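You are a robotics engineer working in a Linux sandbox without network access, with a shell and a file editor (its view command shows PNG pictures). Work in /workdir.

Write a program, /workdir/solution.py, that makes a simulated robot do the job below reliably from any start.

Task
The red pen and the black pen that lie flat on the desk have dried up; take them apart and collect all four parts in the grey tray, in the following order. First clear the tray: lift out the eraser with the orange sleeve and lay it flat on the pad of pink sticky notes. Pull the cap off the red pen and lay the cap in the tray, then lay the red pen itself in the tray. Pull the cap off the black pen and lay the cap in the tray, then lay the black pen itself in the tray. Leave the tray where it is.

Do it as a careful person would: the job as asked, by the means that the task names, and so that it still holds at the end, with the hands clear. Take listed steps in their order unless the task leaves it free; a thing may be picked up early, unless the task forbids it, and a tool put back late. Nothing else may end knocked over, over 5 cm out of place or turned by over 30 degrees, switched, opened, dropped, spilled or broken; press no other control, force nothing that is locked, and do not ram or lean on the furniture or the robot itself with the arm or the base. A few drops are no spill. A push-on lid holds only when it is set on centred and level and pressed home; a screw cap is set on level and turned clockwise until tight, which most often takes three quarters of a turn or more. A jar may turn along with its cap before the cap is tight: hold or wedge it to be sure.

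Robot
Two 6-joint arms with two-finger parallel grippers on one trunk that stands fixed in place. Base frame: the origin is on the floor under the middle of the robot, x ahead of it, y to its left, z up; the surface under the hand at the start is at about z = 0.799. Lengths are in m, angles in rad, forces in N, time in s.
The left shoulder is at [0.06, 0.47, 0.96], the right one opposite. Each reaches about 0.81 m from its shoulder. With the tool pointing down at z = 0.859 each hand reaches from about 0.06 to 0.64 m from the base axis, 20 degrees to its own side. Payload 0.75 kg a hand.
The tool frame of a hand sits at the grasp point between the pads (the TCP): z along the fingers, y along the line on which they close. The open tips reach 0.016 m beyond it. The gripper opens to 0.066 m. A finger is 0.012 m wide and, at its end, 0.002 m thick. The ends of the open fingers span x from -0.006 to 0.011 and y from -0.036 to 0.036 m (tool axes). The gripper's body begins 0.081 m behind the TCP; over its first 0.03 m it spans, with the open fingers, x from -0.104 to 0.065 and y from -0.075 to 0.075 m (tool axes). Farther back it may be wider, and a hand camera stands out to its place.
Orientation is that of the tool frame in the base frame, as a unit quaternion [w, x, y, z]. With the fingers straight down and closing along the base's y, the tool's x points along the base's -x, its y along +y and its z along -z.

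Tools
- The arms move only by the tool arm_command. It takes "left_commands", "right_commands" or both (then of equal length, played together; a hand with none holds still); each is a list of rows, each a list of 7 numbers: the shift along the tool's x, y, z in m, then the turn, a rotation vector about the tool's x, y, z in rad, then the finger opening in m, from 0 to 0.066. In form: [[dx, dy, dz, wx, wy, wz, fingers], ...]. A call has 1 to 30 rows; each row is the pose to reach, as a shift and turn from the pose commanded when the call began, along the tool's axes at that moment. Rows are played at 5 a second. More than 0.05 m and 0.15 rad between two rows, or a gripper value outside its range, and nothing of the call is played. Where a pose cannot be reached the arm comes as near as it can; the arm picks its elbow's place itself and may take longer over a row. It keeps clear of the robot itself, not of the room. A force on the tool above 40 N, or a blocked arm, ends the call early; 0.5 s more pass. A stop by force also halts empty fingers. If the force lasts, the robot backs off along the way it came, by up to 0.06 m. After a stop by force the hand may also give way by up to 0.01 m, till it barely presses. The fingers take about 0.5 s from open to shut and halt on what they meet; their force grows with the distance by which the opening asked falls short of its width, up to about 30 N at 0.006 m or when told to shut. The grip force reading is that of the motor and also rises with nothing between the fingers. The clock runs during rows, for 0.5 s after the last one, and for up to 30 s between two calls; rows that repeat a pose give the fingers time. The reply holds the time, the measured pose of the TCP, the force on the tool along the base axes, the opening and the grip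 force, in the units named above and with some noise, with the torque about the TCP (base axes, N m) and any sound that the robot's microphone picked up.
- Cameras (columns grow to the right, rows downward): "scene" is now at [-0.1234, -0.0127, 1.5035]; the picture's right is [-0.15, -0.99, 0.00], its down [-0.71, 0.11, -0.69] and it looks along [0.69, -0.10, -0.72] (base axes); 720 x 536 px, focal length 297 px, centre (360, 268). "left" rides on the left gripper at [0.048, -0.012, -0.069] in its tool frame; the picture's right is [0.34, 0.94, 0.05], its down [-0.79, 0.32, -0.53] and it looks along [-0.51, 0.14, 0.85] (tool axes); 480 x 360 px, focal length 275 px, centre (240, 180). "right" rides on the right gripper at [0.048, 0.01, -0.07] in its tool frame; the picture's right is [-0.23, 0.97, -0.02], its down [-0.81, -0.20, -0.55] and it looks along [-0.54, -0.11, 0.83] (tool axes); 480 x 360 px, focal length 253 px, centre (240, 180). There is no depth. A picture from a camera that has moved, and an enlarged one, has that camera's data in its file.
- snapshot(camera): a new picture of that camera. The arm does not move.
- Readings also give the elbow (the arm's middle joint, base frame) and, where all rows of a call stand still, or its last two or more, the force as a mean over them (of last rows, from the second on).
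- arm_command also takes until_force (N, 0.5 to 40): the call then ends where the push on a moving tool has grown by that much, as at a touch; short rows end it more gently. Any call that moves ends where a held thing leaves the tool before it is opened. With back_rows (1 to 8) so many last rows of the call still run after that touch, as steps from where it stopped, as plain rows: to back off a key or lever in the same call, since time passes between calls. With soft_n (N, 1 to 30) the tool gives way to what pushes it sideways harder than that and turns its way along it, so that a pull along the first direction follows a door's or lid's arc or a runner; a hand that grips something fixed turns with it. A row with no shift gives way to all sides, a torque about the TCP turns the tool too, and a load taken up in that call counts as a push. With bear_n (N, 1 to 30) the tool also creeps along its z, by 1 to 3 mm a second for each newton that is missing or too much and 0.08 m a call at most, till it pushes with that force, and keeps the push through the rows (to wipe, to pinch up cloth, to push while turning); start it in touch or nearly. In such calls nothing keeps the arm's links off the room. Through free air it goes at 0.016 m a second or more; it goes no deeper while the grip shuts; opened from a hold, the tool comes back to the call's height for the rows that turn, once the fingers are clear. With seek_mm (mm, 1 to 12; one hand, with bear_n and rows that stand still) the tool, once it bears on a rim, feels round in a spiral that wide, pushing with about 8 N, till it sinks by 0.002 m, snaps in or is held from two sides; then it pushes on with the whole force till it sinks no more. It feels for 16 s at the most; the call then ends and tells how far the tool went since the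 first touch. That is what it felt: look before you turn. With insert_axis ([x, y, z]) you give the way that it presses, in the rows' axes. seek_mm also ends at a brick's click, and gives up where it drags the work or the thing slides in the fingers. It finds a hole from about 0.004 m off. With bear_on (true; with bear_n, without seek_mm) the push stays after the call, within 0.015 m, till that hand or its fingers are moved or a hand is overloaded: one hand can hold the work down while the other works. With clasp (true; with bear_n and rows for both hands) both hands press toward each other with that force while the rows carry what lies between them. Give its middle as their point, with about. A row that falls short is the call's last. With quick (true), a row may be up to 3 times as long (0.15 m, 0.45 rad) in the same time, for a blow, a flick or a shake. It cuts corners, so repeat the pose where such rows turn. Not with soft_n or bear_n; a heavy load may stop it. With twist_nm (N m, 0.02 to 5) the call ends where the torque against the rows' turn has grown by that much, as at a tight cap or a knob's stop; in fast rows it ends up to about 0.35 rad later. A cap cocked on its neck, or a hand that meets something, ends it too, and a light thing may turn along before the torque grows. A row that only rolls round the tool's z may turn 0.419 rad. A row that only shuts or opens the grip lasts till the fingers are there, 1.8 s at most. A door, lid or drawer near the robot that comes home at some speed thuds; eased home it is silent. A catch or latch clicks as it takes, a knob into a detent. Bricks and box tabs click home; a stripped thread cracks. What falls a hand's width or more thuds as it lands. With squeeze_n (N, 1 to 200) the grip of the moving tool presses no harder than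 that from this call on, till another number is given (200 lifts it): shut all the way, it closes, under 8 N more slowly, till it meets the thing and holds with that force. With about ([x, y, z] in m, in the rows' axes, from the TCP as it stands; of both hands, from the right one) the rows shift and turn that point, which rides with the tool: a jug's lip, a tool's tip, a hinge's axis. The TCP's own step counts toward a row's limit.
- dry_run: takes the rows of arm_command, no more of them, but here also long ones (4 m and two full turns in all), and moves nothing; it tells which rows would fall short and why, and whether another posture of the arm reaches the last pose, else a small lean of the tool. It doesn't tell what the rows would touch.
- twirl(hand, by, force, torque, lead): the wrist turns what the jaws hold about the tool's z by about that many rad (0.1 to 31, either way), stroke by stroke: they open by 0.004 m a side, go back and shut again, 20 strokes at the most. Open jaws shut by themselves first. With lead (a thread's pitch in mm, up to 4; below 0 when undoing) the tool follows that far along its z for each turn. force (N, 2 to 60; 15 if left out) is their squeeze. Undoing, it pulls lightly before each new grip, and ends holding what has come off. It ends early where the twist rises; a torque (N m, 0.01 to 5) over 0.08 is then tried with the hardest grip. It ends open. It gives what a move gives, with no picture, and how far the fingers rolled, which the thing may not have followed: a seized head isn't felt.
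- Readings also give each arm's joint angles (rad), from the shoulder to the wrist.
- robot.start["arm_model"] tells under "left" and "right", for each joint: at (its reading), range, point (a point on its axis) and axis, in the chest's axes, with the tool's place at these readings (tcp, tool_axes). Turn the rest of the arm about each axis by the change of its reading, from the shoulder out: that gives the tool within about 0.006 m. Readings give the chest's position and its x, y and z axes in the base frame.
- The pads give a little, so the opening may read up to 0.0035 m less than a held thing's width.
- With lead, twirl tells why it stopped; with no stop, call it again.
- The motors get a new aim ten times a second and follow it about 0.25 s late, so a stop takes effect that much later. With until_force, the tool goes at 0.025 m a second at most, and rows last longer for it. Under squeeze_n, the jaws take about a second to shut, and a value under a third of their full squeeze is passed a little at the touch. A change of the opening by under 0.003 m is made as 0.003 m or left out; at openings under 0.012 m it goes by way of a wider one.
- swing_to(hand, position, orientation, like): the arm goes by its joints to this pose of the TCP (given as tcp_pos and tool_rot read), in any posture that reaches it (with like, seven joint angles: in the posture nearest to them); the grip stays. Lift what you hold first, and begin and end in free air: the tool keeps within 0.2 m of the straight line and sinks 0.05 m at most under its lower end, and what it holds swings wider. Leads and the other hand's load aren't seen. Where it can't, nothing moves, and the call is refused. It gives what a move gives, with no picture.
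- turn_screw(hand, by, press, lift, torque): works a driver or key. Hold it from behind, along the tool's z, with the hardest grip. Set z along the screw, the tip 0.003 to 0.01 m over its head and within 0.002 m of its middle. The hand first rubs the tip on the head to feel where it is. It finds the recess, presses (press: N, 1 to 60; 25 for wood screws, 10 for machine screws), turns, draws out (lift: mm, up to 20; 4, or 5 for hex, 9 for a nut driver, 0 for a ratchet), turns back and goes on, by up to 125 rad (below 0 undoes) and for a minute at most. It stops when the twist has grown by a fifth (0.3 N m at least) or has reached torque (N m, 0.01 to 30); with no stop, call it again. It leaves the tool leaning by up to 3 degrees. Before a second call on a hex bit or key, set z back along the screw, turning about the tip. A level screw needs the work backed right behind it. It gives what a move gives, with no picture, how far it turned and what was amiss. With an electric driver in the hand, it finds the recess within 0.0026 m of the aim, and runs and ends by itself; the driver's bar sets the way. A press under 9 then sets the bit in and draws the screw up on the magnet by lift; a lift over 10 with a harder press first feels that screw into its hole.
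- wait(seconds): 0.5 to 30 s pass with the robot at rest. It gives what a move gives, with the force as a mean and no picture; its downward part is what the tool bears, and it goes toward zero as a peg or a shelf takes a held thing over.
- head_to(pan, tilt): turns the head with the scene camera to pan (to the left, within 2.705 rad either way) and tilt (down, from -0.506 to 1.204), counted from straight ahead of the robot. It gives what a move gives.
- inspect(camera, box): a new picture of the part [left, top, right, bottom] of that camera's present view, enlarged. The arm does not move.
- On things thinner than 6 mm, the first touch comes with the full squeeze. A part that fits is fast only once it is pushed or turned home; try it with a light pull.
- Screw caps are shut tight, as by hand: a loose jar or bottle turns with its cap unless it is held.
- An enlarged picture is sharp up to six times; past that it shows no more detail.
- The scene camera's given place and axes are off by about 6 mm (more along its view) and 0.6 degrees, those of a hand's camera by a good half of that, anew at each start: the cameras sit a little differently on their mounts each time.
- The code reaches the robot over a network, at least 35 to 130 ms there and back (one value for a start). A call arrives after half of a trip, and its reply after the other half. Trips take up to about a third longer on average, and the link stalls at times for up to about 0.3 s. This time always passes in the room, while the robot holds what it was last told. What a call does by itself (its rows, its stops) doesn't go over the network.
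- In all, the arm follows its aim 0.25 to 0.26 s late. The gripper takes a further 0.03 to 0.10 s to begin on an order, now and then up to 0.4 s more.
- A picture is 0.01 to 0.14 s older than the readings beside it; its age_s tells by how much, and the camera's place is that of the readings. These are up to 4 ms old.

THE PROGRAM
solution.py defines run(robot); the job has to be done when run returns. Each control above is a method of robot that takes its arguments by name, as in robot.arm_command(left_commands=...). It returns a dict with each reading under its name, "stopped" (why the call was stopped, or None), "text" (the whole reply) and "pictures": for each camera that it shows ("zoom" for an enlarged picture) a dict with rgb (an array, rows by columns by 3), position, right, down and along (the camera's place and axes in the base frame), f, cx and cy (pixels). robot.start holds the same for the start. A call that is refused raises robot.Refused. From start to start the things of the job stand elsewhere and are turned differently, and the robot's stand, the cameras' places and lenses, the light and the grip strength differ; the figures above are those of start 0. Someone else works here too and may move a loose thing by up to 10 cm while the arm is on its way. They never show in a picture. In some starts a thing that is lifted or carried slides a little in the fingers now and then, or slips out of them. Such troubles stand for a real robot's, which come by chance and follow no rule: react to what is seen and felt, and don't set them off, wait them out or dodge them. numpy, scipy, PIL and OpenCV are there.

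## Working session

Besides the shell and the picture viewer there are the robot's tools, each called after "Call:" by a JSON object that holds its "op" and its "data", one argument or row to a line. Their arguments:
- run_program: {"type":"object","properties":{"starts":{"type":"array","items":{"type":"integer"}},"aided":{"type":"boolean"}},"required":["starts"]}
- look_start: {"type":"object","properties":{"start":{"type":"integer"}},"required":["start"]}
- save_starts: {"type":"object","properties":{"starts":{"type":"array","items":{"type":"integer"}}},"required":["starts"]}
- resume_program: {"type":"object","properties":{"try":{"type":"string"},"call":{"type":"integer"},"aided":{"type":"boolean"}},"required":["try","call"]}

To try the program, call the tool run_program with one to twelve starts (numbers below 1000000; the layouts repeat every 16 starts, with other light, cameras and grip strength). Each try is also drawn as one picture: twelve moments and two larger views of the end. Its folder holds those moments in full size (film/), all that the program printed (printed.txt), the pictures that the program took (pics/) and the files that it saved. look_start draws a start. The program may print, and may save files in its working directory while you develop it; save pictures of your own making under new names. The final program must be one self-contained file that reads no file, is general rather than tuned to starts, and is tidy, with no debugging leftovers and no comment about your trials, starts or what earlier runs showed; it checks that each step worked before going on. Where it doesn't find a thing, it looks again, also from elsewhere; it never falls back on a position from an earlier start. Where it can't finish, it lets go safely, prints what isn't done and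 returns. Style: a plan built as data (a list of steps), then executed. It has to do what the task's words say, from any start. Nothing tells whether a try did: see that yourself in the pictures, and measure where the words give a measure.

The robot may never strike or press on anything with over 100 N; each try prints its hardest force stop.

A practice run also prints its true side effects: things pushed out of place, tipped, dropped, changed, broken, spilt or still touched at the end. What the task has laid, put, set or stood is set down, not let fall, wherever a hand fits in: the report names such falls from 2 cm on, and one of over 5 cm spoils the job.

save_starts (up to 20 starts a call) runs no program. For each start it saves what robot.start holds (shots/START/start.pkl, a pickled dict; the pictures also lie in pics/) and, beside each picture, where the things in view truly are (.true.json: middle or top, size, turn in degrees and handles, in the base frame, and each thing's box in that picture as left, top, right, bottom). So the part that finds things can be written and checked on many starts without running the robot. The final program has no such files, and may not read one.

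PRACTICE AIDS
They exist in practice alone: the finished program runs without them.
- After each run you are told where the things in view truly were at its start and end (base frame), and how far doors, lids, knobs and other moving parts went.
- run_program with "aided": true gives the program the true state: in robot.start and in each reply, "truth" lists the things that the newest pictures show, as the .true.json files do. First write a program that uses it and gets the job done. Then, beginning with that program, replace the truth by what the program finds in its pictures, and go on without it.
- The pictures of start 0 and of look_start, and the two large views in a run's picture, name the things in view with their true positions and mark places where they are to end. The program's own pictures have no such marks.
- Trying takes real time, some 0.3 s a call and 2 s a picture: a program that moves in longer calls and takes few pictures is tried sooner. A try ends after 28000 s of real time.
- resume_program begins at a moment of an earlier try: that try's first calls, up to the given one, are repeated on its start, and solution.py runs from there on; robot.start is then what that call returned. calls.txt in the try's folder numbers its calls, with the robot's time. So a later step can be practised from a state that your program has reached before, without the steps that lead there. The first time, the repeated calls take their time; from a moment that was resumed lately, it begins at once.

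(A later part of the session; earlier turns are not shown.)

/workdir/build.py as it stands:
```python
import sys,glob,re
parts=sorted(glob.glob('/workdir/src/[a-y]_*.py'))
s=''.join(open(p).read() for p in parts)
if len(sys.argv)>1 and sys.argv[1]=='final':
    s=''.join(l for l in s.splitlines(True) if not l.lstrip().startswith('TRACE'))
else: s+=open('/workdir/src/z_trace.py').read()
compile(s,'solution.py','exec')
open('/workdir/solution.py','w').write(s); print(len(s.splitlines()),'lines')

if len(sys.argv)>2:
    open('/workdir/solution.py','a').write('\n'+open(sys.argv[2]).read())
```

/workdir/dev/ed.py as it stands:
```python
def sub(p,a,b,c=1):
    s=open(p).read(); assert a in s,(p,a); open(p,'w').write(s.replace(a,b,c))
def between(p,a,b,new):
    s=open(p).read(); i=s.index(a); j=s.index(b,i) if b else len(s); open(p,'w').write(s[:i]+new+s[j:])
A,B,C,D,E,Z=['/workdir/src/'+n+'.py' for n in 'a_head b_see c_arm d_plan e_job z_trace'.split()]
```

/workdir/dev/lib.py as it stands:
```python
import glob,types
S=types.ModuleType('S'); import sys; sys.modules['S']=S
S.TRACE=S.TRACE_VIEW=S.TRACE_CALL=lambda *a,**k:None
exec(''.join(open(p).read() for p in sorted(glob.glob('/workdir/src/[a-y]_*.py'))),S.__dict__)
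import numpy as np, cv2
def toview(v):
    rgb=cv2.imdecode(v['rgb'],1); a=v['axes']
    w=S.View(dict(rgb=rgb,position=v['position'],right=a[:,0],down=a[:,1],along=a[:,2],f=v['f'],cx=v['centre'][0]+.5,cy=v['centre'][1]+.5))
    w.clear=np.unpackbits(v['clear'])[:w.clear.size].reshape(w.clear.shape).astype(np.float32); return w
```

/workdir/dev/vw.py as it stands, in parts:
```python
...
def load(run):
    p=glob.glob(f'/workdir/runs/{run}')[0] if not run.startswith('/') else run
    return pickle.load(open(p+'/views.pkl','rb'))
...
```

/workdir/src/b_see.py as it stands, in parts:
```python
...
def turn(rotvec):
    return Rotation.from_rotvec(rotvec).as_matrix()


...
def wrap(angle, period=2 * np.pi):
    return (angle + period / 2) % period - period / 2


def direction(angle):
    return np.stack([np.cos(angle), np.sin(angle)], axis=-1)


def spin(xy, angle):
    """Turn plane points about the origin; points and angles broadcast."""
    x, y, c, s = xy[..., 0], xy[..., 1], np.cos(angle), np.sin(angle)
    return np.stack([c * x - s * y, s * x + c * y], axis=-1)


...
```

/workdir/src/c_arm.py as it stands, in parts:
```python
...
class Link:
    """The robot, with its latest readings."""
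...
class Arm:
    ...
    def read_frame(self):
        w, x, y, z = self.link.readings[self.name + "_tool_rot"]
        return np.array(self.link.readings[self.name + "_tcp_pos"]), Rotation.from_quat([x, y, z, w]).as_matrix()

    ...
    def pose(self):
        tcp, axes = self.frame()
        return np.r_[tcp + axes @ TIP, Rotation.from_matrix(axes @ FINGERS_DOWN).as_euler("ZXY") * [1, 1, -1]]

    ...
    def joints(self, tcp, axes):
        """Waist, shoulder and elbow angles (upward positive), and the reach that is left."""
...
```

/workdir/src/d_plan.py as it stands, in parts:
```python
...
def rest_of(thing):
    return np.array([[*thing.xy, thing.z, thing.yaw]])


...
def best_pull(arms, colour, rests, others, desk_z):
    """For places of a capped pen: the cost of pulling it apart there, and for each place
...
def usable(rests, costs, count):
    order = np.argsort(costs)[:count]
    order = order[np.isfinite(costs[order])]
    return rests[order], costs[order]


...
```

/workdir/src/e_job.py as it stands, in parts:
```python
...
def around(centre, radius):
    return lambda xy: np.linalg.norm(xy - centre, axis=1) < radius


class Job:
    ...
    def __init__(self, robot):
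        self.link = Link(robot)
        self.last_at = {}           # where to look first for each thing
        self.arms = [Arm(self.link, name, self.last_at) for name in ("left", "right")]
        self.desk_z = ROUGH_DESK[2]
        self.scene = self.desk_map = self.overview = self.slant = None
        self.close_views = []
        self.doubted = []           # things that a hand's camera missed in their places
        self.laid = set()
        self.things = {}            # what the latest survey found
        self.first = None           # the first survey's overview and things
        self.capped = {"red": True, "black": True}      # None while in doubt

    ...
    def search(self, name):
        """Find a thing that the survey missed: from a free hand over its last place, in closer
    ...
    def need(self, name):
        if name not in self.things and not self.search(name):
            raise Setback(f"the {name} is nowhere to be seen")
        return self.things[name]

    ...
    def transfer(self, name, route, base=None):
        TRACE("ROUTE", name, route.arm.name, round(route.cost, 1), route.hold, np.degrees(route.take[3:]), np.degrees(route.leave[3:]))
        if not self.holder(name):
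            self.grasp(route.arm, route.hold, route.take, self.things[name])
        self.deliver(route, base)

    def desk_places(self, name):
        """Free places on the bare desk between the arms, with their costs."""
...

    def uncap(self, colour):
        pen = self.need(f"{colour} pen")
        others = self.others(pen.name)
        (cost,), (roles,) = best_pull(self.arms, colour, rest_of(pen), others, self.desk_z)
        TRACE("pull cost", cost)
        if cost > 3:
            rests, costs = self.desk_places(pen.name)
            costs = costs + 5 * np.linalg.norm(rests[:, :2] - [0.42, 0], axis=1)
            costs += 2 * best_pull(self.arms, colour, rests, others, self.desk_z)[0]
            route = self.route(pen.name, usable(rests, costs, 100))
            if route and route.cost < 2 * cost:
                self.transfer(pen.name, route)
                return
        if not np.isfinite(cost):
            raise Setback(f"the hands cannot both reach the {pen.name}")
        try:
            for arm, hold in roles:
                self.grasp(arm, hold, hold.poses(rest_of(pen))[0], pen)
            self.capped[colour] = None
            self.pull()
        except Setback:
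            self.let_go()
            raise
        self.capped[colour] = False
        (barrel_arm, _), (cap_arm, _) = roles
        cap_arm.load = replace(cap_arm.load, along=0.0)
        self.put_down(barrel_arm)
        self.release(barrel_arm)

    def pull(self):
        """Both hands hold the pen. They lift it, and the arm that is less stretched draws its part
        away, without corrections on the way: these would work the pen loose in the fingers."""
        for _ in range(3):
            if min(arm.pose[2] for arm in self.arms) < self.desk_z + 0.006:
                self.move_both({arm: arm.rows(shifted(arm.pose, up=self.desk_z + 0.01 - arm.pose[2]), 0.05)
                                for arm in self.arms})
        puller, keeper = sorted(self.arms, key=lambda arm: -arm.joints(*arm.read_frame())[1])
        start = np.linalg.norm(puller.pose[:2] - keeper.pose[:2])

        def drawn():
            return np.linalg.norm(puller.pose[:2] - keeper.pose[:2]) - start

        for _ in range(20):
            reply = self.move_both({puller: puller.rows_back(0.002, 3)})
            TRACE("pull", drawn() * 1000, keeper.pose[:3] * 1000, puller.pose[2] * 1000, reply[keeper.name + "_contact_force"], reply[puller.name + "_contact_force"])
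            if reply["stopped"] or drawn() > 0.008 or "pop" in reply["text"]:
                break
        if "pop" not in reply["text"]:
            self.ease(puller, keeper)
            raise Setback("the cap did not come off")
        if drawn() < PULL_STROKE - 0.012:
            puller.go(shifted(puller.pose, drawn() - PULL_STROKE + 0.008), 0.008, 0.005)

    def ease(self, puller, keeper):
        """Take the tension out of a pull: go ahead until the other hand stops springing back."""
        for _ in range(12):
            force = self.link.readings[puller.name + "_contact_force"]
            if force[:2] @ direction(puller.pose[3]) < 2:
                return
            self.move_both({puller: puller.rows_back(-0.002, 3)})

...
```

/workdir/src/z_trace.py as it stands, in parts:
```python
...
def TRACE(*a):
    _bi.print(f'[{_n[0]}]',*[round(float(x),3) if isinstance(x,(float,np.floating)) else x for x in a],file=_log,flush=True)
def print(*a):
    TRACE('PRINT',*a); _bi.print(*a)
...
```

```bash
cd /workdir && cat > dev/pull2.py <<'EOF'
import sys,glob,pickle,types,re; sys.path[:0]=['/workdir/dev']
from lib import *
np.set_printoptions(precision=1,suppress=True,linewidth=200)
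for r in sorted(sum([glob.glob('/workdir/runs/'+a+'*') for a in sys.argv[1:]],[])):
    log=pickle.load(open(r+'/log.pkl','rb')); st=log[0][2]
    link=S.Link(types.SimpleNamespace(start=st)); arms={h:S.Arm(link,h,{}) for h in('left','right')}
    ns=[int(l[1:].split(']')[0]) for l in open(r+'/trace.txt') if re.search(r'\] pull -?\d',l)]
    groups=np.split(ns,np.nonzero(np.diff(ns)>1)[0]+1) if ns else []
    for g in groups:
        p=list(log[g[0]][1])[0].split('_')[0]; k='left' if p=='right' else 'right'; out=[]
        for h in (p,k):
            link.readings=log[g[0]-1][2]; p0=arms[h].pose
            link.readings=o=log[g[-1]-1][2]; a=arms[h]; tcp,ax=a.read_frame()
            d=S.direction(p0[3]); F=np.array(o[h+'_contact_force']); M=np.array(o[h+'_wrist_torque'])
            w=a.joints(tcp,ax)[0][0]; rad=S.spin(F[:2],-w); dd=S.spin(d,-w)
            lever=np.cross(tcp-a.shoulder,np.r_[d,0])[2]; tw=(np.cross(tcp-a.shoulder,F)+M)[2]
            wr=a.hand*ax[:,2]; side=np.r_[S.direction(p0[3]+np.pi/2),0]; tp=(np.cross(wr,F)+M)@side/(np.cross(wr+0.01*ax[:,2],np.r_[d,0])@side)
            out.append(f"{h[0]} |F|{np.linalg.norm(F):3.0f} rad{dd[0]:5.2f} Twaist{tw/lever:4.0f} Twrist{tp:3.0f} dang{np.degrees(S.wrap(a.pose[3:]-p0[3:]))}")
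        print(r[-2:],'pop' if 'pop' in log[g[-1]][2]['text'] else 'NO ',len(g),'grip %.0f'%o[p+'_gripper_force'],' | '.join(out))
EOF
python3 dev/pull2.py 019 020
```

```text
17 pop 6 grip 33 r |F| 28 rad 0.55 Twaist   8 Twrist 12 dang[ 1.3 -0.4  1.6] | l |F| 12 rad 0.61 Twaist   8 Twrist  5 dang[-0.7 -0.1  1. ]
17 pop 7 grip 34 r |F| 29 rad 0.27 Twaist  13 Twrist 16 dang[ 1.6 -0.5  1.8] | l |F| 18 rad 0.93 Twaist   8 Twrist 10 dang[-0.2  0.2  1.8]
26 pop 7 grip 34 r |F| 26 rad 0.43 Twaist  14 Twrist 16 dang[ 1.6 -0.4  1.5] | l |F| 16 rad 0.74 Twaist  10 Twrist  9 dang[-0.4 -0.2  1.5]
26 pop 5 grip 33 r |F| 25 rad 0.31 Twaist  12 Twrist 13 dang[ 1.1 -0.7  1.2] | l |F| 16 rad 0.91 Twaist   7 Twrist  8 dang[-0.   0.2  1.1]
28 pop 11 grip 33 l |F| 39 rad 0.60 Twaist  13 Twrist 27 dang[-2.  -0.3  2. ] | r |F| 18 rad 0.56 Twaist  15 Twrist 13 dang[1.8 0.4 2.1]
28 pop 6 grip 33 l |F| 31 rad 0.73 Twaist   7 Twrist 20 dang[-0.9  0.   1.2] | r |F| 11 rad 0.50 Twaist   9 Twrist  4 dang[ 0.7 -0.1  1.5]
30 pop 9 grip 26 l |F| 31 rad 0.46 Twaist  12 Twrist 17 dang[-1.9  0.5  1.5] | r |F| 13 rad 0.57 Twaist  13 Twrist  4 dang[1.2 0.1 1.5]
30 pop 7 grip 26 l |F| 28 rad 0.44 Twaist   9 Twrist 16 dang[-1.3  0.3  1.6] | r |F| 13 rad 0.70 Twaist  11 Twrist  5 dang[ 0.7 -0.1  1.3]
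31 pop 6 grip 30 r |F| 27 rad 0.79 Twaist  14 Twrist 18 dang[ 0.7 -0.4  1.4] | l |F| 15 rad 0.48 Twaist   9 Twrist  8 dang[-0.8  0.1  1.2]
31 pop 9 grip 30 r |F| 35 rad 0.80 Twaist  19 Twrist 26 dang[ 1.1 -0.3  2.2] | l |F| 20 rad 0.48 Twaist  15 Twrist 13 dang[-1.2  0.1  2.2]
33 pop 7 grip 28 r |F| 30 rad 0.55 Twaist  13 Twrist 16 dang[ 1.8 -0.7  1.6] | l |F| 31 rad 0.61 Twaist   4 Twrist 16 dang[-0.7  0.2  1.5]
33 pop 7 grip 28 r |F| 30 rad 0.27 Twaist  14 Twrist 16 dang[ 1.2 -0.6  1.8] | l |F| 19 rad 0.93 Twaist  14 Twrist 11 dang[-0.3 -0.1  1.5]
32 pop 7 grip 27 l |F| 32 rad 0.63 Twaist  18 Twrist 22 dang[-1.5  0.8  2. ] | r |F| 17 rad 0.69 Twaist   9 Twrist  9 dang[ 0.2 -0.3  1.4]
32 pop 7 grip 27 r |F| 29 rad 0.48 Twaist  15 Twrist 15 dang[ 2.  -0.2  1.7] | l |F| 14 rad 0.69 Twaist  12 Twrist  6 dang[-0.4 -0.5  1.5]
36 pop 7 grip 33 r |F| 32 rad 0.62 Twaist  14 Twrist 20 dang[ 1.3 -0.6  1.8] | l |F| 15 rad 0.73 Twaist  15 Twrist  8 dang[-0.6  0.2  1.5]
36 pop 5 grip 33 l |F| 29 rad 0.70 Twaist   7 Twrist 15 dang[-0.4  0.2  1.1] | r |F| 12 rad 0.64 Twaist  10 Twrist  5 dang[ 0.5 -0.3  1.1]
41 pop 8 grip 33 l |F| 32 rad 0.57 Twaist  17 Twrist 23 dang[-1.6  0.8  2.2] | r |F| 17 rad 0.68 Twaist  13 Twrist 10 dang[ 0.5 -0.1  1.8]
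41 NO  12 grip 32 r |F| 37 rad-0.13 Twaist  35 Twrist 33 dang[ 4.1 -0.5  2.2] | l |F| 16 rad 0.98 Twaist  11 Twrist  9 dang[ 0.5 -0.2  2.5]
41 NO  11 grip 33 r |F| 39 rad-0.21 Twaist  34 Twrist 32 dang[ 3.7 -1.4  1.9] | l |F| 14 rad 0.99 Twaist   8 Twrist  9 dang[0.5 0.2 2.4]
41 pop 8 grip 33 l |F| 34 rad 0.60 Twaist  16 Twrist 25 dang[-1.2  0.5  2. ] | r |F| 17 rad 0.67 Twaist  16 Twrist 10 dang[ 0.8 -0.1  1.7]
46 pop 11 grip 30 l |F| 34 rad 0.41 Twaist  17 Twrist 21 dang[-2.3 -0.   2.4] | r |F| 17 rad 0.62 Twaist  15 Twrist  9 dang[1.5 0.3 1.9]
46 pop 6 grip 30 l |F| 28 rad 0.45 Twaist   7 Twrist 13 dang[-1.2  0.2  1.3] | r |F| 11 rad 0.71 Twaist  11 Twrist  3 dang[ 0.7 -0.   1. ]
50 pop 7 grip 33 r |F| 34 rad 0.71 Twaist  19 Twrist 24 dang[ 0.8 -0.8  2.2] | l |F| 18 rad 0.74 Twaist  16 Twrist 12 dang[-0.7  0.3  2. ]
50 pop 8 grip 33 r |F| 29 rad 0.60 Twaist  18 Twrist 21 dang[ 1.7 -0.7  2.1] | l |F| 28 rad 0.66 Twaist   8 Twrist 19 dang[-0.5  0.2  2.2]
56 pop 8 grip 26 l |F| 33 rad 0.68 Twaist   9 Twrist 21 dang[-1.1 -0.2  1.8] | r |F| 13 rad 0.58 Twaist  14 Twrist  6 dang[1.4 0.  1.8]
56 pop 5 grip 26 r |F| 30 rad 0.88 Twaist   1 Twrist 19 dang[0.6 0.2 1.2] | l |F| 12 rad 0.44 Twaist  11 Twrist  3 dang[-0.6  0.2  1.1]
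```

```bash
cd /workdir && cat > /tmp/a.py <<'EOF'
import sys,pickle; sys.path[:0]=['/workdir/dev']
from lib import *
np.set_printoptions(precision=2,suppress=True,linewidth=220)
log=pickle.load(open('/workdir/runs/020_start41/log.pkl','rb')); st=log[0][2]
print(np.array(st['arm_model']['right']['range']).T)
def tau(o,h):
    m=st['arm_model'][h]; q=np.array(o[h+'_joint angles']); P=np.array(m['point']); A=np.array(m['axis']); tcp=np.array(m['tcp'])
    for i in range(7):
        R=S.turn(A[i]*(q[i]-m['at'][i])); P[i+1:]=P[i]+(P[i+1:]-P[i])@R.T; A[i+1:]=A[i+1:]@R.T; tcp=P[i]+R@(tcp-P[i])
    F=np.array(o[h+'_contact_force']); M=np.array(o[h+'_wrist_torque'])
    k=[0,1,3,4,5,6]
    return q[k],np.sum(A*(np.cross(tcp-P,F)+M),axis=1)[k]
for ns in ((231,234,237,240),(409,411,413,416)):
  for h in('right','left'):
    q0=tau(log[ns[0]][2],h)[0]; print(h,q0)
    for n in ns:
        q,t=tau(log[n][2],h); print('  ',n,((q-q0)*1000).round(),t,log[n][2][h+'_width'])
EOF
python3 /tmp/a.py
```

```text
[[-3.05 -1.82  0.    0.03 -3.05 -1.83 -3.05]
 [ 3.05  1.22  0.    3.11  3.05  2.2   3.05]]
right [ 0.29  0.66  1.55  0.82  1.15 -2.15]
   231 [0. 0. 0. 0. 0. 0.] [ 3.04  3.66  2.71 -0.41  0.13 -0.02] 0.0121
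   234 [-10.   0.  -6.   2.  30. -16.] [7.34 3.48 3.6  0.57 1.3  0.08] 0.0121
   237 [-19.   0. -21.   2.  62. -30.] [12.24  3.27  5.18  1.77  3.    0.2 ] 0.0121
   240 [-21.   0. -42. -12.  89. -37.] [16.78  2.36  5.8   3.19  4.26  0.37] 0.0121
left [ 1.01  1.    0.89  0.14  0.56 -0.36]
   231 [0. 0. 0. 0. 0. 0.] [-0.24  1.37 -3.43 -0.06 -2.8  -0.12] 0.0062
   234 [ 5. -7.  0.  2. -9.  3.] [ 0.89  2.15 -2.48  0.07 -2.26 -0.1 ] 0.0066
   237 [  7. -14.   0.   4. -16.   7.] [ 1.44  2.13 -1.61  0.29 -1.58  0.07] 0.0066
   240 [  9. -21.   0.   6. -16.   9.] [ 1.47  1.89 -1.31  0.23 -1.35  0.05] 0.0066
right [ 0.74  0.66  1.51  0.83  0.66 -1.46]
   409 [0. 0. 0. 0. 0. 0.] [ 2.56  3.11  1.27 -0.04  0.08 -0.08] 0.0117
   411 [ 9. -2. -4.  7.  0.  1.] [ 3.91  2.94  0.29  0.4  -0.03 -0.04] 0.0117
   413 [17. -4. -7. 14.  0.  3.] [ 5.67  2.62 -1.08  0.92 -0.22 -0.05] 0.0117
   416 [-10.  -6.  -9.  -7.   2.   3.] [-0.67  1.63 -1.45  0.3  -1.66  0.14] 0.0117
left [ 0.72  0.58  1.66  0.78  0.62 -1.53]
   409 [0. 0. 0. 0. 0. 0.] [ 1.51  0.84 -5.61  1.1  -2.57 -0.06] 0.0062
   411 [ -9. -24.  33.  29.   0. -40.] [ 3.48  0.62 -7.06  1.72 -2.64 -0.07] 0.0062
   413 [-16. -47.  64.  57.   0. -78.] [ 5.64 -0.26 -8.43  2.32 -2.58 -0.12] 0.0062
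   416 [-113.  -77.  152.   90.   -3. -185.] [-0.56 -3.21 -3.03  0.43 -0.43 -0.1 ] 0.0062
```

```bash
cd /workdir && PYTHONPATH=dev python3 - <<'EOF'
from ed import *
between(E,'    def uncap(self, colour):','        if not np.isfinite(cost):','''    def uncap(self, colour):
        """Pull a pen apart where it lies or, if the hands would be awkward there, first move it."""
        pen = self.need(f"{colour} pen")
        others = self.others(pen.name)
        (cost,), (roles,) = best_pull(self.arms, colour, rest_of(pen), others, self.desk_z)
        cost += self.bad_luck(rest_of(pen))[0]
        TRACE("pull cost", cost)
        if cost > 3:
            rests, costs = self.desk_places(pen.name)
            costs = costs + 5 * np.linalg.norm(rests[:, :2] - [0.42, 0], axis=1) + self.bad_luck(rests)
            costs += 2 * best_pull(self.arms, colour, rests, others, self.desk_z)[0]
            route = self.route(pen.name, usable(rests, costs, 100))
            if route and route.cost < 2 * cost:
                self.transfer(pen.name, route)
                self.failed_pull = None
                return
''')
sub(E,'''    def uncap(self, colour):''','''    def bad_luck(self, rests):
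        """Cost of pulling again where the last pull failed."""
        return np.zeros(len(rests)) if self.failed_pull is None else 5.0 * around(self.failed_pull, 0.05)(rests[:, :2])

    def uncap(self, colour):''')
sub(E,'''            self.capped[colour] = None
''','''            self.capped[colour], self.failed_pull = None, pen.xy
''')
sub(E,'''        self.capped[colour] = False
        (barrel''','''        self.capped[colour], self.failed_pull = False, None
        (barrel''')
sub(E,'self.overview = self.slant = None','self.overview = self.slant = self.failed_pull = None')
sub(E,'self.ease(puller, keeper)','self.ease(puller)')
sub(E,'''    def ease(self, puller, keeper):
        """Take the tension out of a pull: go ahead until the other hand stops springing back."""''','''    def ease(self, puller):
        """Take the tension out of a pull."""''')
EOF
python3 build.py
```

```text
1433 lines
```

Call:
{"op": "run_program", "data": {
  "starts": [38,55,57,96,18]
}}

```text
start 38: the program ran to its end; ended at 411 s after 342 calls; force stops 0; side effects: none; picture: runs/023_start38/film.png
truly, at the start (base frame, m): eraser middle [0.605, -0.111, 0.807], turned 3.0 degrees; pink sticky notes middle [0.437, 0.029, 0.802], turned -33.0 degrees; red pen middle [0.473, -0.147, 0.802], turned -17.0 degrees; grey stamp tray middle [0.605, -0.111, 0.808], turned 3.0 degrees; grey stamp tray top [0.605, -0.111, 0.801], turned 3.0 degrees; black pen middle [0.408, -0.147, 0.802], turned -11.0 degrees; black pen cap middle [0.398, -0.198, 0.803], turned -11.0 degrees; red pen cap middle [0.458, -0.197, 0.803], turned -17.0 degrees; stamped sheet middle [0.594, -0.422, 0.797], its own corners [[0.504, -0.309, 0.799], [0.484, -0.521, 0.797],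 [0.688, -0.538, 0.8], [0.703, -0.324, 0.797]], 100% lying open; blank white sheet middle [0.613, 0.251, 0.797], its own corners [[0.54, 0.356, 0.8], [0.539, 0.146, 0.8], [0.687, 0.146, 0.797], [0.688, 0.356, 0.797]], 100% lying open; violet ink pad lid middle [0.516, -0.65, 0.809], turned to -0.0 degrees (shut 0.0, open 178.0); violet ink pad middle [0.516, -0.651, 0.802], turned -115.0 degrees
truly, at the end (base frame, m): eraser middle [0.441, 0.03, 0.813], turned 12.0 degrees; pink sticky notes middle [0.437, 0.029, 0.802], turned -33.0 degrees; red pen middle [0.611, -0.112, 0.805], turned -16.0 degrees; grey stamp tray middle [0.608, -0.111, 0.808], turned 3.0 degrees; grey stamp tray top [0.608, -0.111, 0.801], turned 3.0 degrees; black pen middle [0.593, -0.115, 0.805], turned -16.0 degrees; violet ink pad lid middle [0.516, -0.65, 0.809], turned to -0.0 degrees (shut 0.0, open 178.0); violet ink pad middle [0.516, -0.651, 0.802], turned -115.0 degrees; stamped sheet middle [0.594, -0.422, 0.797], its own corners [[0.504, -0.309, 0.799], [0.484, -0.521, 0.797], [0.688, -0.538, 0.8], [0.703, -0.324, 0.797]], 100% lying open; yellow slip middle [0.601, 0.482, 0.797], its own corners [[0.558, 0.562, 0.8], [0.54, 0.415, 0.797], [0.644, 0.402, 0.8], [0.662, 0.549, 0.797]], 100% lying open; cream stamp middle [0.621, -0.612, 0.816], turned 88.0 degrees; cream stamp cap middle [0.621, -0.612, 0.802], turned 88.0 degrees; blank white sheet middle [0.613, 0.251, 0.797], its own corners [[0.54, 0.356, 0.8], [0.539, 0.146, 0.8], [0.687, 0.146, 0.797], [0.688, 0.356, 0.797]], 100% lying open
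truly, parts that move: violet ink pad lid turns from 0 (shut) to 178 (open) degrees: -0 at the start, -0 to -0 on the way, -0 at the end; red ink pad lid turns from 0 (shut) to 178 (open) degrees: -0 at the start, -0 to -0 on the way, -0 at the end
Done: the eraser lies on the pad and the four parts lie in the tray.

start 55: the program ran to its end; ended at 319 s after 277 calls; force stops 0; side effects: none; picture: runs/023_start55/film.png
truly, at the start (base frame, m): eraser middle [0.561, -0.009, 0.8], turned -19.0 degrees; pink sticky notes middle [0.416, 0.202, 0.795], turned -33.0 degrees; red pen middle [0.43, -0.084, 0.796], turned 8.0 degrees; grey stamp tray middle [0.561, -0.009, 0.801], turned -19.0 degrees; grey stamp tray top [0.561, -0.009, 0.794], turned -19.0 degrees; black pen middle [0.368, -0.082, 0.796], turned 11.0 degrees; black pen cap middle [0.379, -0.133, 0.797], turned 11.0 degrees; red pen cap middle [0.438, -0.135, 0.797], turned 8.0 degrees; blank white sheet middle [0.562, 0.34, 0.79], its own corners [[0.485, 0.443, 0.793], [0.492, 0.233, 0.794], [0.64, 0.238, 0.79], [0.632, 0.448, 0.79]], 100% lying open
truly, at the end (base frame, m): eraser middle [0.413, 0.2, 0.806], turned 12.0 degrees; pink sticky notes middle [0.416, 0.202, 0.795], turned -33.0 degrees; red pen middle [0.566, -0.015, 0.798], turned -38.0 degrees; grey stamp tray middle [0.561, -0.009, 0.801], turned -19.0 degrees; grey stamp tray top [0.561, -0.009, 0.794], turned -19.0 degrees; black pen middle [0.549, -0.004, 0.798], turned -38.0 degrees; violet ink pad lid middle [0.472, -0.525, 0.802], turned to -0.0 degrees (shut 0.0, open 178.0); violet ink pad middle [0.473, -0.526, 0.795], turned -60.0 degrees; yellow slip middle [0.541, 0.571, 0.79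], its own corners [[0.495, 0.649, 0.793], [0.482, 0.501, 0.79], [0.587, 0.493, 0.794], [0.6, 0.64, 0.79]], 100% lying open; blank white sheet middle [0.562, 0.34, 0.79], its own corners [[0.485, 0.443, 0.793], [0.492, 0.233, 0.794], [0.64, 0.238, 0.79], [0.632, 0.448, 0.79]], 100% lying open; stamped sheet middle [0.569, -0.333, 0.79], its own corners [[0.474, -0.224, 0.793], [0.462, -0.436, 0.79], [0.667, -0.445, 0.794], [0.674, -0.23, 0.79]], 100% lying open; pink stamp middle [0.605, -0.584, 0.809], turned -69.0 degrees; cream stamp middle [0.627, -0.532, 0.809], turned 144.0 degrees; pink stamp cap middle [0.605, -0.584, 0.795], turned -69.0 degrees
truly, parts that move: violet ink pad lid turns from 0 (shut) to 178 (open) degrees: -0 at the start, -0 to -0 on the way, -0 at the end; red ink pad lid turns from 0 (shut) to 178 (open) degrees: -0 at the start, -0 to -0 on the way, -0 at the end
Trying to lay the red barrel in the tray: the red barrel does not show where it was
Done: the eraser lies on the pad and the four parts lie in the tray.

start 57: the program ran to its end; ended at 349 s after 305 calls; force stops 0; side effects: none; picture: runs/023_start57/film.png
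truly, at the start (base frame, m): eraser middle [0.631, -0.096, 0.808], turned 3.0 degrees; pink sticky notes middle [0.518, -0.006, 0.804], turned 95.0 degrees; red pen middle [0.495, -0.163, 0.804], turned 8.0 degrees; grey stamp tray middle [0.631, -0.096, 0.809], turned 3.0 degrees; grey stamp tray top [0.631, -0.096, 0.802], turned 3.0 degrees; black pen middle [0.44, -0.156, 0.804], turned 22.0 degrees; black pen cap middle [0.46, -0.204, 0.805], turned 22.0 degrees; red pen cap middle [0.503, -0.214, 0.805], turned 8.0 degrees; stamped sheet middle [0.662, -0.406, 0.799], its own corners [[0.558, -0.306, 0.801], [0.566, -0.518, 0.798], [0.77, -0.508, 0.802], [0.757, -0.294, 0.798]], 100% lying open; violet ink pad lid middle [0.573, -0.612, 0.81], turned to -0.0 degrees (shut 0.0, open 178.0); violet ink pad middle [0.573, -0.613, 0.803], turned -77.0 degrees
truly, at the end (base frame, m): eraser middle [0.52, 0.0, 0.815], turned 50.0 degrees; pink sticky notes middle [0.518, -0.006, 0.804], turned 95.0 degrees; red pen middle [0.635, -0.097, 0.806], turned -15.0 degrees; grey stamp tray middle [0.628, -0.096, 0.809], turned 4.0 degrees; grey stamp tray top [0.628, -0.096, 0.802], turned 4.0 degrees; black pen middle [0.618, -0.099, 0.806], turned -16.0 degrees; yellow slip middle [0.549, 0.491, 0.799], its own corners [[0.496, 0.565, 0.801], [0.497, 0.417, 0.798], [0.602, 0.418, 0.802], [0.601, 0.566, 0.798]], 100% lying open; violet ink pad lid middle [0.573, -0.612, 0.81], turned to -0.0 degrees (shut 0.0, open 178.0); violet ink pad middle [0.573, -0.613, 0.803], turned -77.0 degrees; blank white sheet middle [0.592, 0.264, 0.799], its own corners [[0.505, 0.358, 0.801], [0.532, 0.15, 0.802], [0.679, 0.169, 0.798], [0.652, 0.378, 0.798]], 100% lying open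; stamped sheet middle [0.662, -0.406, 0.799], its own corners [[0.558, -0.306, 0.801], [0.566, -0.518, 0.798], [0.77, -0.508, 0.802], [0.757, -0.294, 0.798]], 100% lying open
truly, parts that move: violet ink pad lid turns from 0 (shut) to 178 (open) degrees: -0 at the start, -0 to -0 on the way, -0 at the end; red ink pad lid turns from 0 (shut) to 178 (open) degrees: -0 at the start, -0 to -0 on the way, -0 at the end
Done: the eraser lies on the pad and the four parts lie in the tray.

start 96: the program ran to its end; ended at 344 s after 307 calls; force stops 0; side effects: none; picture: runs/023_start96/film.png
truly, at the start (base frame, m): eraser middle [0.633, -0.082, 0.809], turned -2.0 degrees; pink sticky notes middle [0.501, 0.082, 0.803], turned -146.0 degrees; red pen middle [0.464, -0.138, 0.804], turned -6.0 degrees; grey stamp tray middle [0.633, -0.082, 0.81], turned -2.0 degrees; grey stamp tray top [0.633, -0.082, 0.803], turned -2.0 degrees; black pen middle [0.419, -0.128, 0.804], turned -10.0 degrees; black pen cap middle [0.411, -0.18, 0.805], turned -10.0 degrees; red pen cap middle [0.459, -0.19, 0.805], turned -6.0 degrees; stamped sheet middle [0.603, -0.401, 0.799], its own corners [[0.513, -0.288, 0.801], [0.492, -0.5, 0.799], [0.696, -0.517, 0.802], [0.712, -0.303, 0.799]], 100% lying open; blank white sheet middle [0.624, 0.272, 0.799], its own corners [[0.551, 0.377, 0.802], [0.55, 0.167, 0.802], [0.698, 0.166, 0.799], [0.699, 0.376, 0.799]], 100% lying open; violet ink pad lid middle [0.53, -0.592, 0.811], turned to -0.0 degrees (shut 0.0, open 178.0); violet ink pad middle [0.53, -0.593, 0.804], turned -69.0 degrees; pink stamp middle [0.659, -0.58, 0.818], turned -66.0 degrees
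truly, at the end (base frame, m): eraser middle [0.501, 0.084, 0.814], turned 64.0 degrees; pink sticky notes middle [0.501, 0.082, 0.803], turned -146.0 degrees; red pen middle [0.638, -0.081, 0.806], turned -21.0 degrees; grey stamp tray middle [0.631, -0.081, 0.81], turned -2.0 degrees; grey stamp tray top [0.631, -0.081, 0.803], turned -2.0 degrees; black pen middle [0.619, -0.08, 0.806], turned -21.0 degrees; violet ink pad lid middle [0.53, -0.592, 0.811], turned to -0.0 degrees (shut 0.0, open 178.0); violet ink pad middle [0.53, -0.593, 0.804], turned -69.0 degrees; stamped sheet middle [0.603, -0.401, 0.799], its own corners [[0.513, -0.288, 0.801], [0.492, -0.5, 0.799], [0.696, -0.517, 0.802], [0.712, -0.303, 0.799]], 100% lying open; yellow slip middle [0.613, 0.503, 0.799], its own corners [[0.57, 0.583, 0.802], [0.551, 0.436, 0.799], [0.655, 0.423, 0.802], [0.674, 0.57, 0.799]], 100% lying open; teal stamp middle [0.59, -0.682, 0.818], turned 120.0 degrees; teal stamp cap middle [0.59, -0.682, 0.804], turned 120.0 degrees; pink stamp middle [0.659, -0.58, 0.818], turned -66.0 degrees; pink stamp cap middle [0.659, -0.58, 0.804], turned -66.0 degrees; blank white sheet middle [0.624, 0.272, 0.799], its own corners [[0.551, 0.377, 0.802], [0.55, 0.167, 0.802], [0.698, 0.166, 0.799], [0.699, 0.376, 0.799]], 100% lying open
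truly, parts that move: violet ink pad lid turns from 0 (shut) to 178 (open) degrees: -0 at the start, -0 to -0 on the way, -0 at the end; red ink pad lid turns from 0 (shut) to 178 (open) degrees: -0 at the start, -0 to -0 on the way, -0 at the end
Done: the eraser lies on the pad and the four parts lie in the tray.

start 18: the program ran to its end; ended at 602 s after 512 calls; force stops 0; side effects: none; picture: runs/023_start18/film.png
truly, at the start (base frame, m): eraser middle [0.608, -0.045, 0.818], turned -19.0 degrees; pink sticky notes middle [0.434, 0.116, 0.813], turned -80.0 degrees; red pen middle [0.484, -0.108, 0.814], turned -12.0 degrees; grey stamp tray middle [0.608, -0.045, 0.819], turned -19.0 degrees; grey stamp tray top [0.608, -0.045, 0.812], turned -19.0 degrees; black pen middle [0.413, -0.099, 0.814], turned -9.0 degrees; black pen cap middle [0.405, -0.15, 0.815], turned -9.0 degrees; red pen cap middle [0.473, -0.159, 0.815], turned -12.0 degrees; stamped sheet middle [0.611, -0.363, 0.809], its own corners [[0.518, -0.254, 0.811], [0.505, -0.466, 0.809], [0.709, -0.476, 0.812], [0.717, -0.261, 0.809]], 100% lying open; blank white sheet middle [0.606, 0.31, 0.809], its own corners [[0.529, 0.413, 0.811], [0.536, 0.203, 0.812], [0.684, 0.208, 0.809], [0.676, 0.418, 0.809]], 100% lying open
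truly, at the end (base frame, m): eraser middle [0.434, 0.124, 0.824], turned 72.0 degrees; pink sticky notes middle [0.434, 0.116, 0.813], turned -80.0 degrees; red pen middle [0.615, -0.049, 0.816], turned -37.0 degrees; grey stamp tray middle [0.609, -0.046, 0.819], turned -19.0 degrees; grey stamp tray top [0.609, -0.046, 0.812], turned -19.0 degrees; black pen middle [0.6, -0.042, 0.816], turned -38.0 degrees; yellow slip middle [0.585, 0.541, 0.809], its own corners [[0.539, 0.619, 0.811], [0.526, 0.471, 0.809], [0.631, 0.462, 0.812], [0.644, 0.61, 0.809]], 100% lying open; violet ink pad lid middle [0.57, -0.621, 0.82], turned to -0.0 degrees (shut 0.0, open 178.0); violet ink pad middle [0.571, -0.621, 0.813], turned -63.0 degrees; stamped sheet middle [0.611, -0.363, 0.809], its own corners [[0.518, -0.254, 0.811], [0.505, -0.466, 0.809], [0.709, -0.476, 0.812], [0.717, -0.261, 0.809]], 100% lying open; blank white sheet middle [0.606, 0.31, 0.809], its own corners [[0.529, 0.413, 0.811], [0.536, 0.203, 0.812], [0.684, 0.208, 0.809], [0.676, 0.418, 0.809]], 100% lying open
truly, parts that move: violet ink pad lid turns from 0 (shut) to 178 (open) degrees: -0 at the start, -0 to -0 on the way, -0 at the end; red ink pad lid turns from 0 (shut) to 178 (open) degrees: -0 at the start, -0 to -0 on the way, -0 at the end
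Trying to pull the cap off the black pen: the cap did not come off
Trying to pull the cap off the black pen: the cap did not come off
Done: the eraser lies on the pad and the four parts lie in the tray.
```

```bash
cd /workdir && cp -r src dev/src_v3; python3 dev/rep.py 023 | cut -c1-200 | grep -v "Done"; python3 dev/pull2.py 023_start18 023_start38 023_start57; grep "grasped.*black\|\] pull \|PRINT\|ROUTE black" runs/023_start18/trace.txt | awk -F'[][]' '$2>190' | cut -c1-150 | awk '/pull -?[0-9]/{a=b;b=$0;next}{if(b){print a;print b};a=b="";print}'
```

```text
== 023_start18
   [257] PRINT Trying to pull the cap off the black pen: the cap did not come off
   [361] PRINT Trying to pull the cap off the black pen: the cap did not come off
   grip ['24.1'] pulls ['[13.7, 28.7, -7.2] slid -0.155', '[9.8, 32.7, -6.7] slid 1.602'] downs [2, 0, 0, -2, 0, -1, 0, 0] align min 0.56
== 023_start38
  tray moved 304 [ 3. -0.]
   grip ['21.0'] pulls ['[7.1, -20.7, -5.7] slid -0.075', '[8.7, 22.6, -8.2] slid 0.438'] downs [3, 1, 0, 0, 0, -2, 0] align min 0.63
== 023_start55
   [133] PRINT Trying to lay the red barrel in the tray: the red barrel does not show where it was
   grip ['33.1'] pulls ['[12.0, 19.2, -8.4] slid -0.157', '[6.9, 24.0, -6.7] slid -0.348'] downs [4, 0, -1, 1, 0] align min 0.71
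== 023_start57
  tray moved 201 [-3.  0.]
   grip ['33.4'] pulls ['[13.7, -25.7, -7.3] slid 0.198', '[-10.5, 10.6, -6.2] slid -0.362'] downs [3, 0, 1, 1, 2, 0] align min 0.67
== 023_start96
  tray moved 167 [-3.  1.]
   grip ['27.8'] pulls ['[10.8, -30.4, -9.2] slid 0.711', '[11.5, 20.3, -8.3] slid -0.328'] downs [4, -1, -2, 1, 1, 0] align min 0.79
18 pop 9 grip 24 r |F| 33 rad 0.50 Twaist  14 Twrist 22 dang[ 1.6 -0.4  2. ] | l |F| 17 rad 0.67 Twaist  16 Twrist  9 dang[-0.8 -0.1  1.9]
18 NO  8 grip 24 r |F| 29 rad 0.60 Twaist  18 Twrist 22 dang[ 1.7 -0.6  1.9] | l |F| 16 rad 0.65 Twaist  12 Twrist  9 dang[-0.7  0.   1.9]
18 NO  10 grip 24 r |F| 35 rad 0.77 Twaist  19 Twrist 27 dang[ 1.5 -0.2  2.3] | l |F| 18 rad 0.46 Twaist  17 Twrist 12 dang[-1.6  0.1  2.2]
18 pop 9 grip 24 r |F| 35 rad 0.55 Twaist  20 Twrist 26 dang[ 1.4 -0.6  2.6] | l |F| 20 rad 0.78 Twaist  18 Twrist 15 dang[-1.   0.1  2.2]
38 pop 5 grip 21 l |F| 23 rad 0.19 Twaist  11 Twrist 12 dang[-1.4  0.8  1.2] | r |F| 15 rad 0.96 Twaist   3 Twrist  3 dang[-0.1 -0.2  1.1]
38 pop 5 grip 21 r |F| 26 rad 0.54 Twaist  12 Twrist 15 dang[ 1.3 -0.7  1.3] | l |F| 12 rad 0.82 Twaist   8 Twrist  4 dang[ 0.  -0.1  0.9]
57 pop 6 grip 33 l |F| 30 rad 0.58 Twaist   9 Twrist 18 dang[-0.7  0.6  1.4] | r |F| 13 rad 0.68 Twaist  12 Twrist  5 dang[ 0.6 -0.1  1.3]
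57 pop 5 grip 33 r |F| 16 rad-0.10 Twaist  14 Twrist  6 dang[1.2 0.  1.1] | l |F| 18 rad 0.97 Twaist   7 Twrist  7 dang[0.2 0.3 1.3]
[201] pull cost 0.342
[214] grasped Hold(name='black barrel', along=-0.039, skew=0.0, lean=0.6283185307179586, width=0.008) 0.007 23.5 0.424 [-0.6 -2.9 -0.1]
[227] grasped Hold(name='black cap', along=0.045, skew=3.141592653589793, lean=0.6283185307179586, width=0.012) 0.012 23.7 0.04 [-1.4  0.7 -0.2]
[236] pull 2.639 [402.2 -76.8 826. ] 825.264 [-0.3, -14.3, -6.1] [10.3, 26.1, -6.7]
[237] pull 8.767 [402.3 -76.9 826.1] 825.47 [-0.2, -14.7, -6.1] [11.1, 26.1, -6.9]
[257] PRINT Trying to pull the cap off the black pen: the cap did not come off
[267] pull cost 5.342
[267] ROUTE black pen right 1.0 Hold(name='black pen', along=0.005, skew=3.141592653589793, lean=0.5585053606381855, width=0.012095522437432385) [84.4
[279] grasped Hold(name='black pen', along=0.005, skew=3.141592653589793, lean=0.5585053606381855, width=0.012095522437432385) 0.007 24.2 -0.13 [1.6 1
[300] pull cost 0.342
[313] grasped Hold(name='black barrel', along=-0.039, skew=0.0, lean=0.6283185307179586, width=0.008) 0.007 23.8 -0.508 [-2.4 -2.   0. ]
[327] grasped Hold(name='black cap', along=0.045, skew=3.141592653589793, lean=0.6283185307179586, width=0.012) 0.012 24.2 -0.456 [ 2.7  1.4 -0. ]
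[339] pull 0.053 [435.4 -11.9 829.3] 830.484 [-3.6, -16.9, -5.5] [15.8, 30.7, -7.0]
[340] pull 8.67 [436.5 -11.6 829.5] 830.38 [-2.2, -17.0, -5.6] [11.7, 27.4, -5.9]
[361] PRINT Trying to pull the cap off the black pen: the cap did not come off
[371] pull cost 5.342
[371] ROUTE black pen right 1.0 Hold(name='black pen', along=0.005, skew=3.141592653589793, lean=0.5585053606381855, width=0.012172596338685544) [76.5
[382] grasped Hold(name='black pen', along=0.005, skew=3.141592653589793, lean=0.5585053606381855, width=0.012172596338685544) 0.007 23.6 -0.024 [-1.2
[404] pull cost 0.343
[417] grasped Hold(name='black barrel', along=-0.039, skew=0.0, lean=0.6283185307179586, width=0.008) 0.007 23.9 0.258 [-0.5 -2.6 -0.1]
[430] grasped Hold(name='black cap', along=0.045, skew=3.141592653589793, lean=0.6283185307179586, width=0.012) 0.012 24.2 0.656 [-0.4  1.  -0.3]
[440] pull 1.602 [378.6 -18.8 828.8] 829.114 [2.3, -19.5, -5.2] [9.8, 32.7, -6.7]
[441] pull 41.856 [394.3  -5.8 826.7] 821.998 [7.7, -9.9, -3.1] [12.1, 9.4, -7.6]
[457] ROUTE black cap right 5.2 Hold(name='black cap', along=0.0, skew=3.141592653589793, lean=0.6283185307179586, width=0.0119) [90.4  0.2 38. ] [37.
[477] ROUTE black barrel right 3.7 Hold(name='black barrel', along=0.0, skew=3.141592653589793, lean=0.6457718232379019, width=0.008178535250889466) [
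[490] grasped Hold(name='black barrel', along=0.0, skew=3.141592653589793, lean=0.6457718232379019, width=0.008178535250889466) 0.007 24.0 0.155 [-0.6
[512] PRINT Done: the eraser lies on the pad and the four parts lie in the tray.
```

```bash
cd /workdir && ls dev/x*; cat dev/x2.py | head -60; cat runs/018_start13/printed.txt | cut -c1-150 | head -30
```

```text
dev/x1.py
dev/x2.py
MODES={'black':'quick'}
def trial(job,mode):
    L,R=job.arms
    for _ in range(3):
        if min(arm.pose[2] for arm in job.arms) < job.desk_z + 0.006:
            job.move_both({arm: arm.rows(shifted(arm.pose, up=job.desk_z + 0.01 - arm.pose[2]), 0.05) for arm in job.arms})
    puller, keeper = sorted(job.arms, key=lambda arm: -arm.joints(*arm.read_frame())[1])
    s=np.linalg.norm(L.pose[:2]-R.pose[:2])
    def do(rows,**k):
        o=job.link.call("arm_command", **{arm.name + "_commands": rows[arm] for arm in rows},**k)
        ap=np.linalg.norm(L.pose[:2]-R.pose[:2])-s
        TRACE('X',mode,round(ap*1000,1),'pop' in o['text'],(o['stopped'] or '')[:60],L.pose[:3]*1000,R.pose[:3]*1000,o['left_contact_force'],o['right_contact_force'],o['left_gripper_force'],o['right_gripper_force'])
        return 'pop' in o['text'], ap
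    pop=False
    if mode=='slow':
        for _ in range(20):
            pop,ap=do({puller:puller.rows_back(0.002,3)})
            if pop or ap>0.006: break
    if mode=='one':
        pop,ap=do({puller:puller.rows_back(0.048,1)})
    if mode=='both':
        pop,ap=do({a:a.rows_back(0.028,1) for a in job.arms})
    if mode=='quick':
        pop,ap=do({puller:puller.rows_back(0.075,1)},quick=True)
    for a in job.arms: TRACE_VIEW('after',a.view(a.snapshot()),a)
    if not pop:
        try: job.ease(puller,keeper)
        except Setback as e: TRACE('X',e)
    return pop
def _run(robot):
    job=Job(robot); job.prepare()
    for colour,mode in MODES.items():
      for sq in (12,14,16,18,20):
        job.survey(); pen=job.things.get(colour+' pen')
        if not pen: break
        (cost,),(roles,)=best_pull(job.arms,colour,rest_of(pen),job.others(pen.name),job.desk_z)
        job.doubted=pen; ok=False
        try:
            for arm,hold in roles:
                job.grasp(arm,hold,hold.poses(rest_of(pen))[0],pen)
                job.link.call('arm_command',squeeze_n=sq,**{arm.name+'_commands':[[0]*7]*4})
            ok=trial(job,mode)
        except Setback as e: TRACE('X',e)
        TRACE('X RESULT',colour,mode,sq,ok)
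        job.capped[colour]=not ok
        job.let_go()
        if ok: break
the black cap slipped out of the right hand
the black cap slipped out of the right hand
the black cap slipped out of the right hand
```

```bash
cd /workdir && tail -22 dev/x1.py | cut -c1-170; head -3 dev/x1.py | cut -c1-200; grep "\] X " runs/017_start13/trace.txt | awk '/RESULT/{print a;print $0;next}{a=b;b=$0}' | cut -c1-170
```

```text
        hl=Hold('black barrel',-0.038,0,np.radians(lean),0.008)
        hr=Hold('black cap',0.04,np.pi,np.radians(lean),0.012)
        try:
            job.grasp(L,hl,hl.poses(rest)[0],pen); job.grasp(R,hr,hr.poses(rest)[0],pen)
            for _ in range(2):
                job.link.call("arm_command", **{a.name + "_commands": a.rows(np.r_[a.pose[:2],job.desk_z+0.012,a.pose[3:]], 0.004)[-1:] for a in job.arms})
            s=np.linalg.norm(L.pose[:2]-R.pose[:2]); line=R.pose
            def rep(tag,o):
                ap=np.linalg.norm(L.pose[:2]-R.pose[:2])-s
                TRACE('X',tag,round(ap*1000,1),L.pose[:3]*1000,R.pose[:3]*1000,np.degrees(R.pose[3:]),o['left_contact_force'],o['right_contact_force'],L.width,R.width)
                return abs(ap)>0.006
            for k in range(10):
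                d=R.frame()[1].T@np.r_[-direction(line[3]),0]
                if rep('pull',job.link.call('arm_command',right_commands=[[*(d*0.0015*i),0,0,0,0] for i in (1,2,3,3,3)])): break
                if k<2: continue
                ax=d if mode=='roll' else R.frame()[1].T@UP
                amp=0.1 if mode=='roll' else 0.04
                if rep(mode,job.link.call('arm_command',about=[0.003,0,0.012],right_commands=[[0,0,0,*(ax*amp*i),0] for i in (1,2,3,3,2,1,0,-1,-2,-3,-3,-2,-1,0,0)])): bre
            R.go(shifted(R.pose,-0.03))
        except Setback as e: TRACE('X',e)
        job.capped[colour]=None
        job.let_go()
def _run(robot):
    job=Job(robot); job.prepare()
    L,R=job.arms

[55] X RESULT black one 12 False
[110] X one 20.9 False  [ 378.9 -100.2  812.6] [ 362.  -205.1  813.4] [6.6, -16.4, -6.5] [9.0, 17.3, -8.2] 18.7 14.7
[113] X RESULT black one 14 False
[113] X the black cap slipped out of the right hand
[164] X RESULT black one 16 False
[160] X one 23.4 False  [ 374.8 -104.2  811.4] [ 362.5 -209.9  813.6] [3.5, -13.7, -7.0] [10.8, 17.4, -9.3] 13.4 12.2
[223] X RESULT black one 18 False
[218] X one 16.1 False  [ 366.6 -120.4  816.7] [ 362.4 -218.   814. ] [2.9, -15.2, -5.1] [8.2, 21.3, -8.8] 19.9 22.2
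[283] X RESULT black one 20 False
[278] X one 22.4 False  [ 361.  -145.8  815.2] [ 361.7 -250.6  814.9] [1.5, -11.1, -5.8] [9.2, 21.1, -9.3] 20.0 21.6
[338] X RESULT black one 200 True
[336] X one 38.9 True  [ 364.7 -156.8  811.9] [ 369.2 -279.2  811.1] [6.6, -11.1, -5.2] [12.9, 2.5, -10.2] 22.2 21.8
[369] X RESULT red slow 12 False
[369] X the left hand did not get where it was sent
[382] X RESULT red slow 14 False
[382] X the left hand did not get where it was sent
[396] X RESULT red slow 16 False
[396] X the left hand did not get where it was sent
[411] X RESULT red slow 18 False
[411] X the left hand did not get where it was sent
[425] X RESULT red slow 20 False
[425] X the left hand did not get where it was sent
[444] X RESULT red slow 200 False
```

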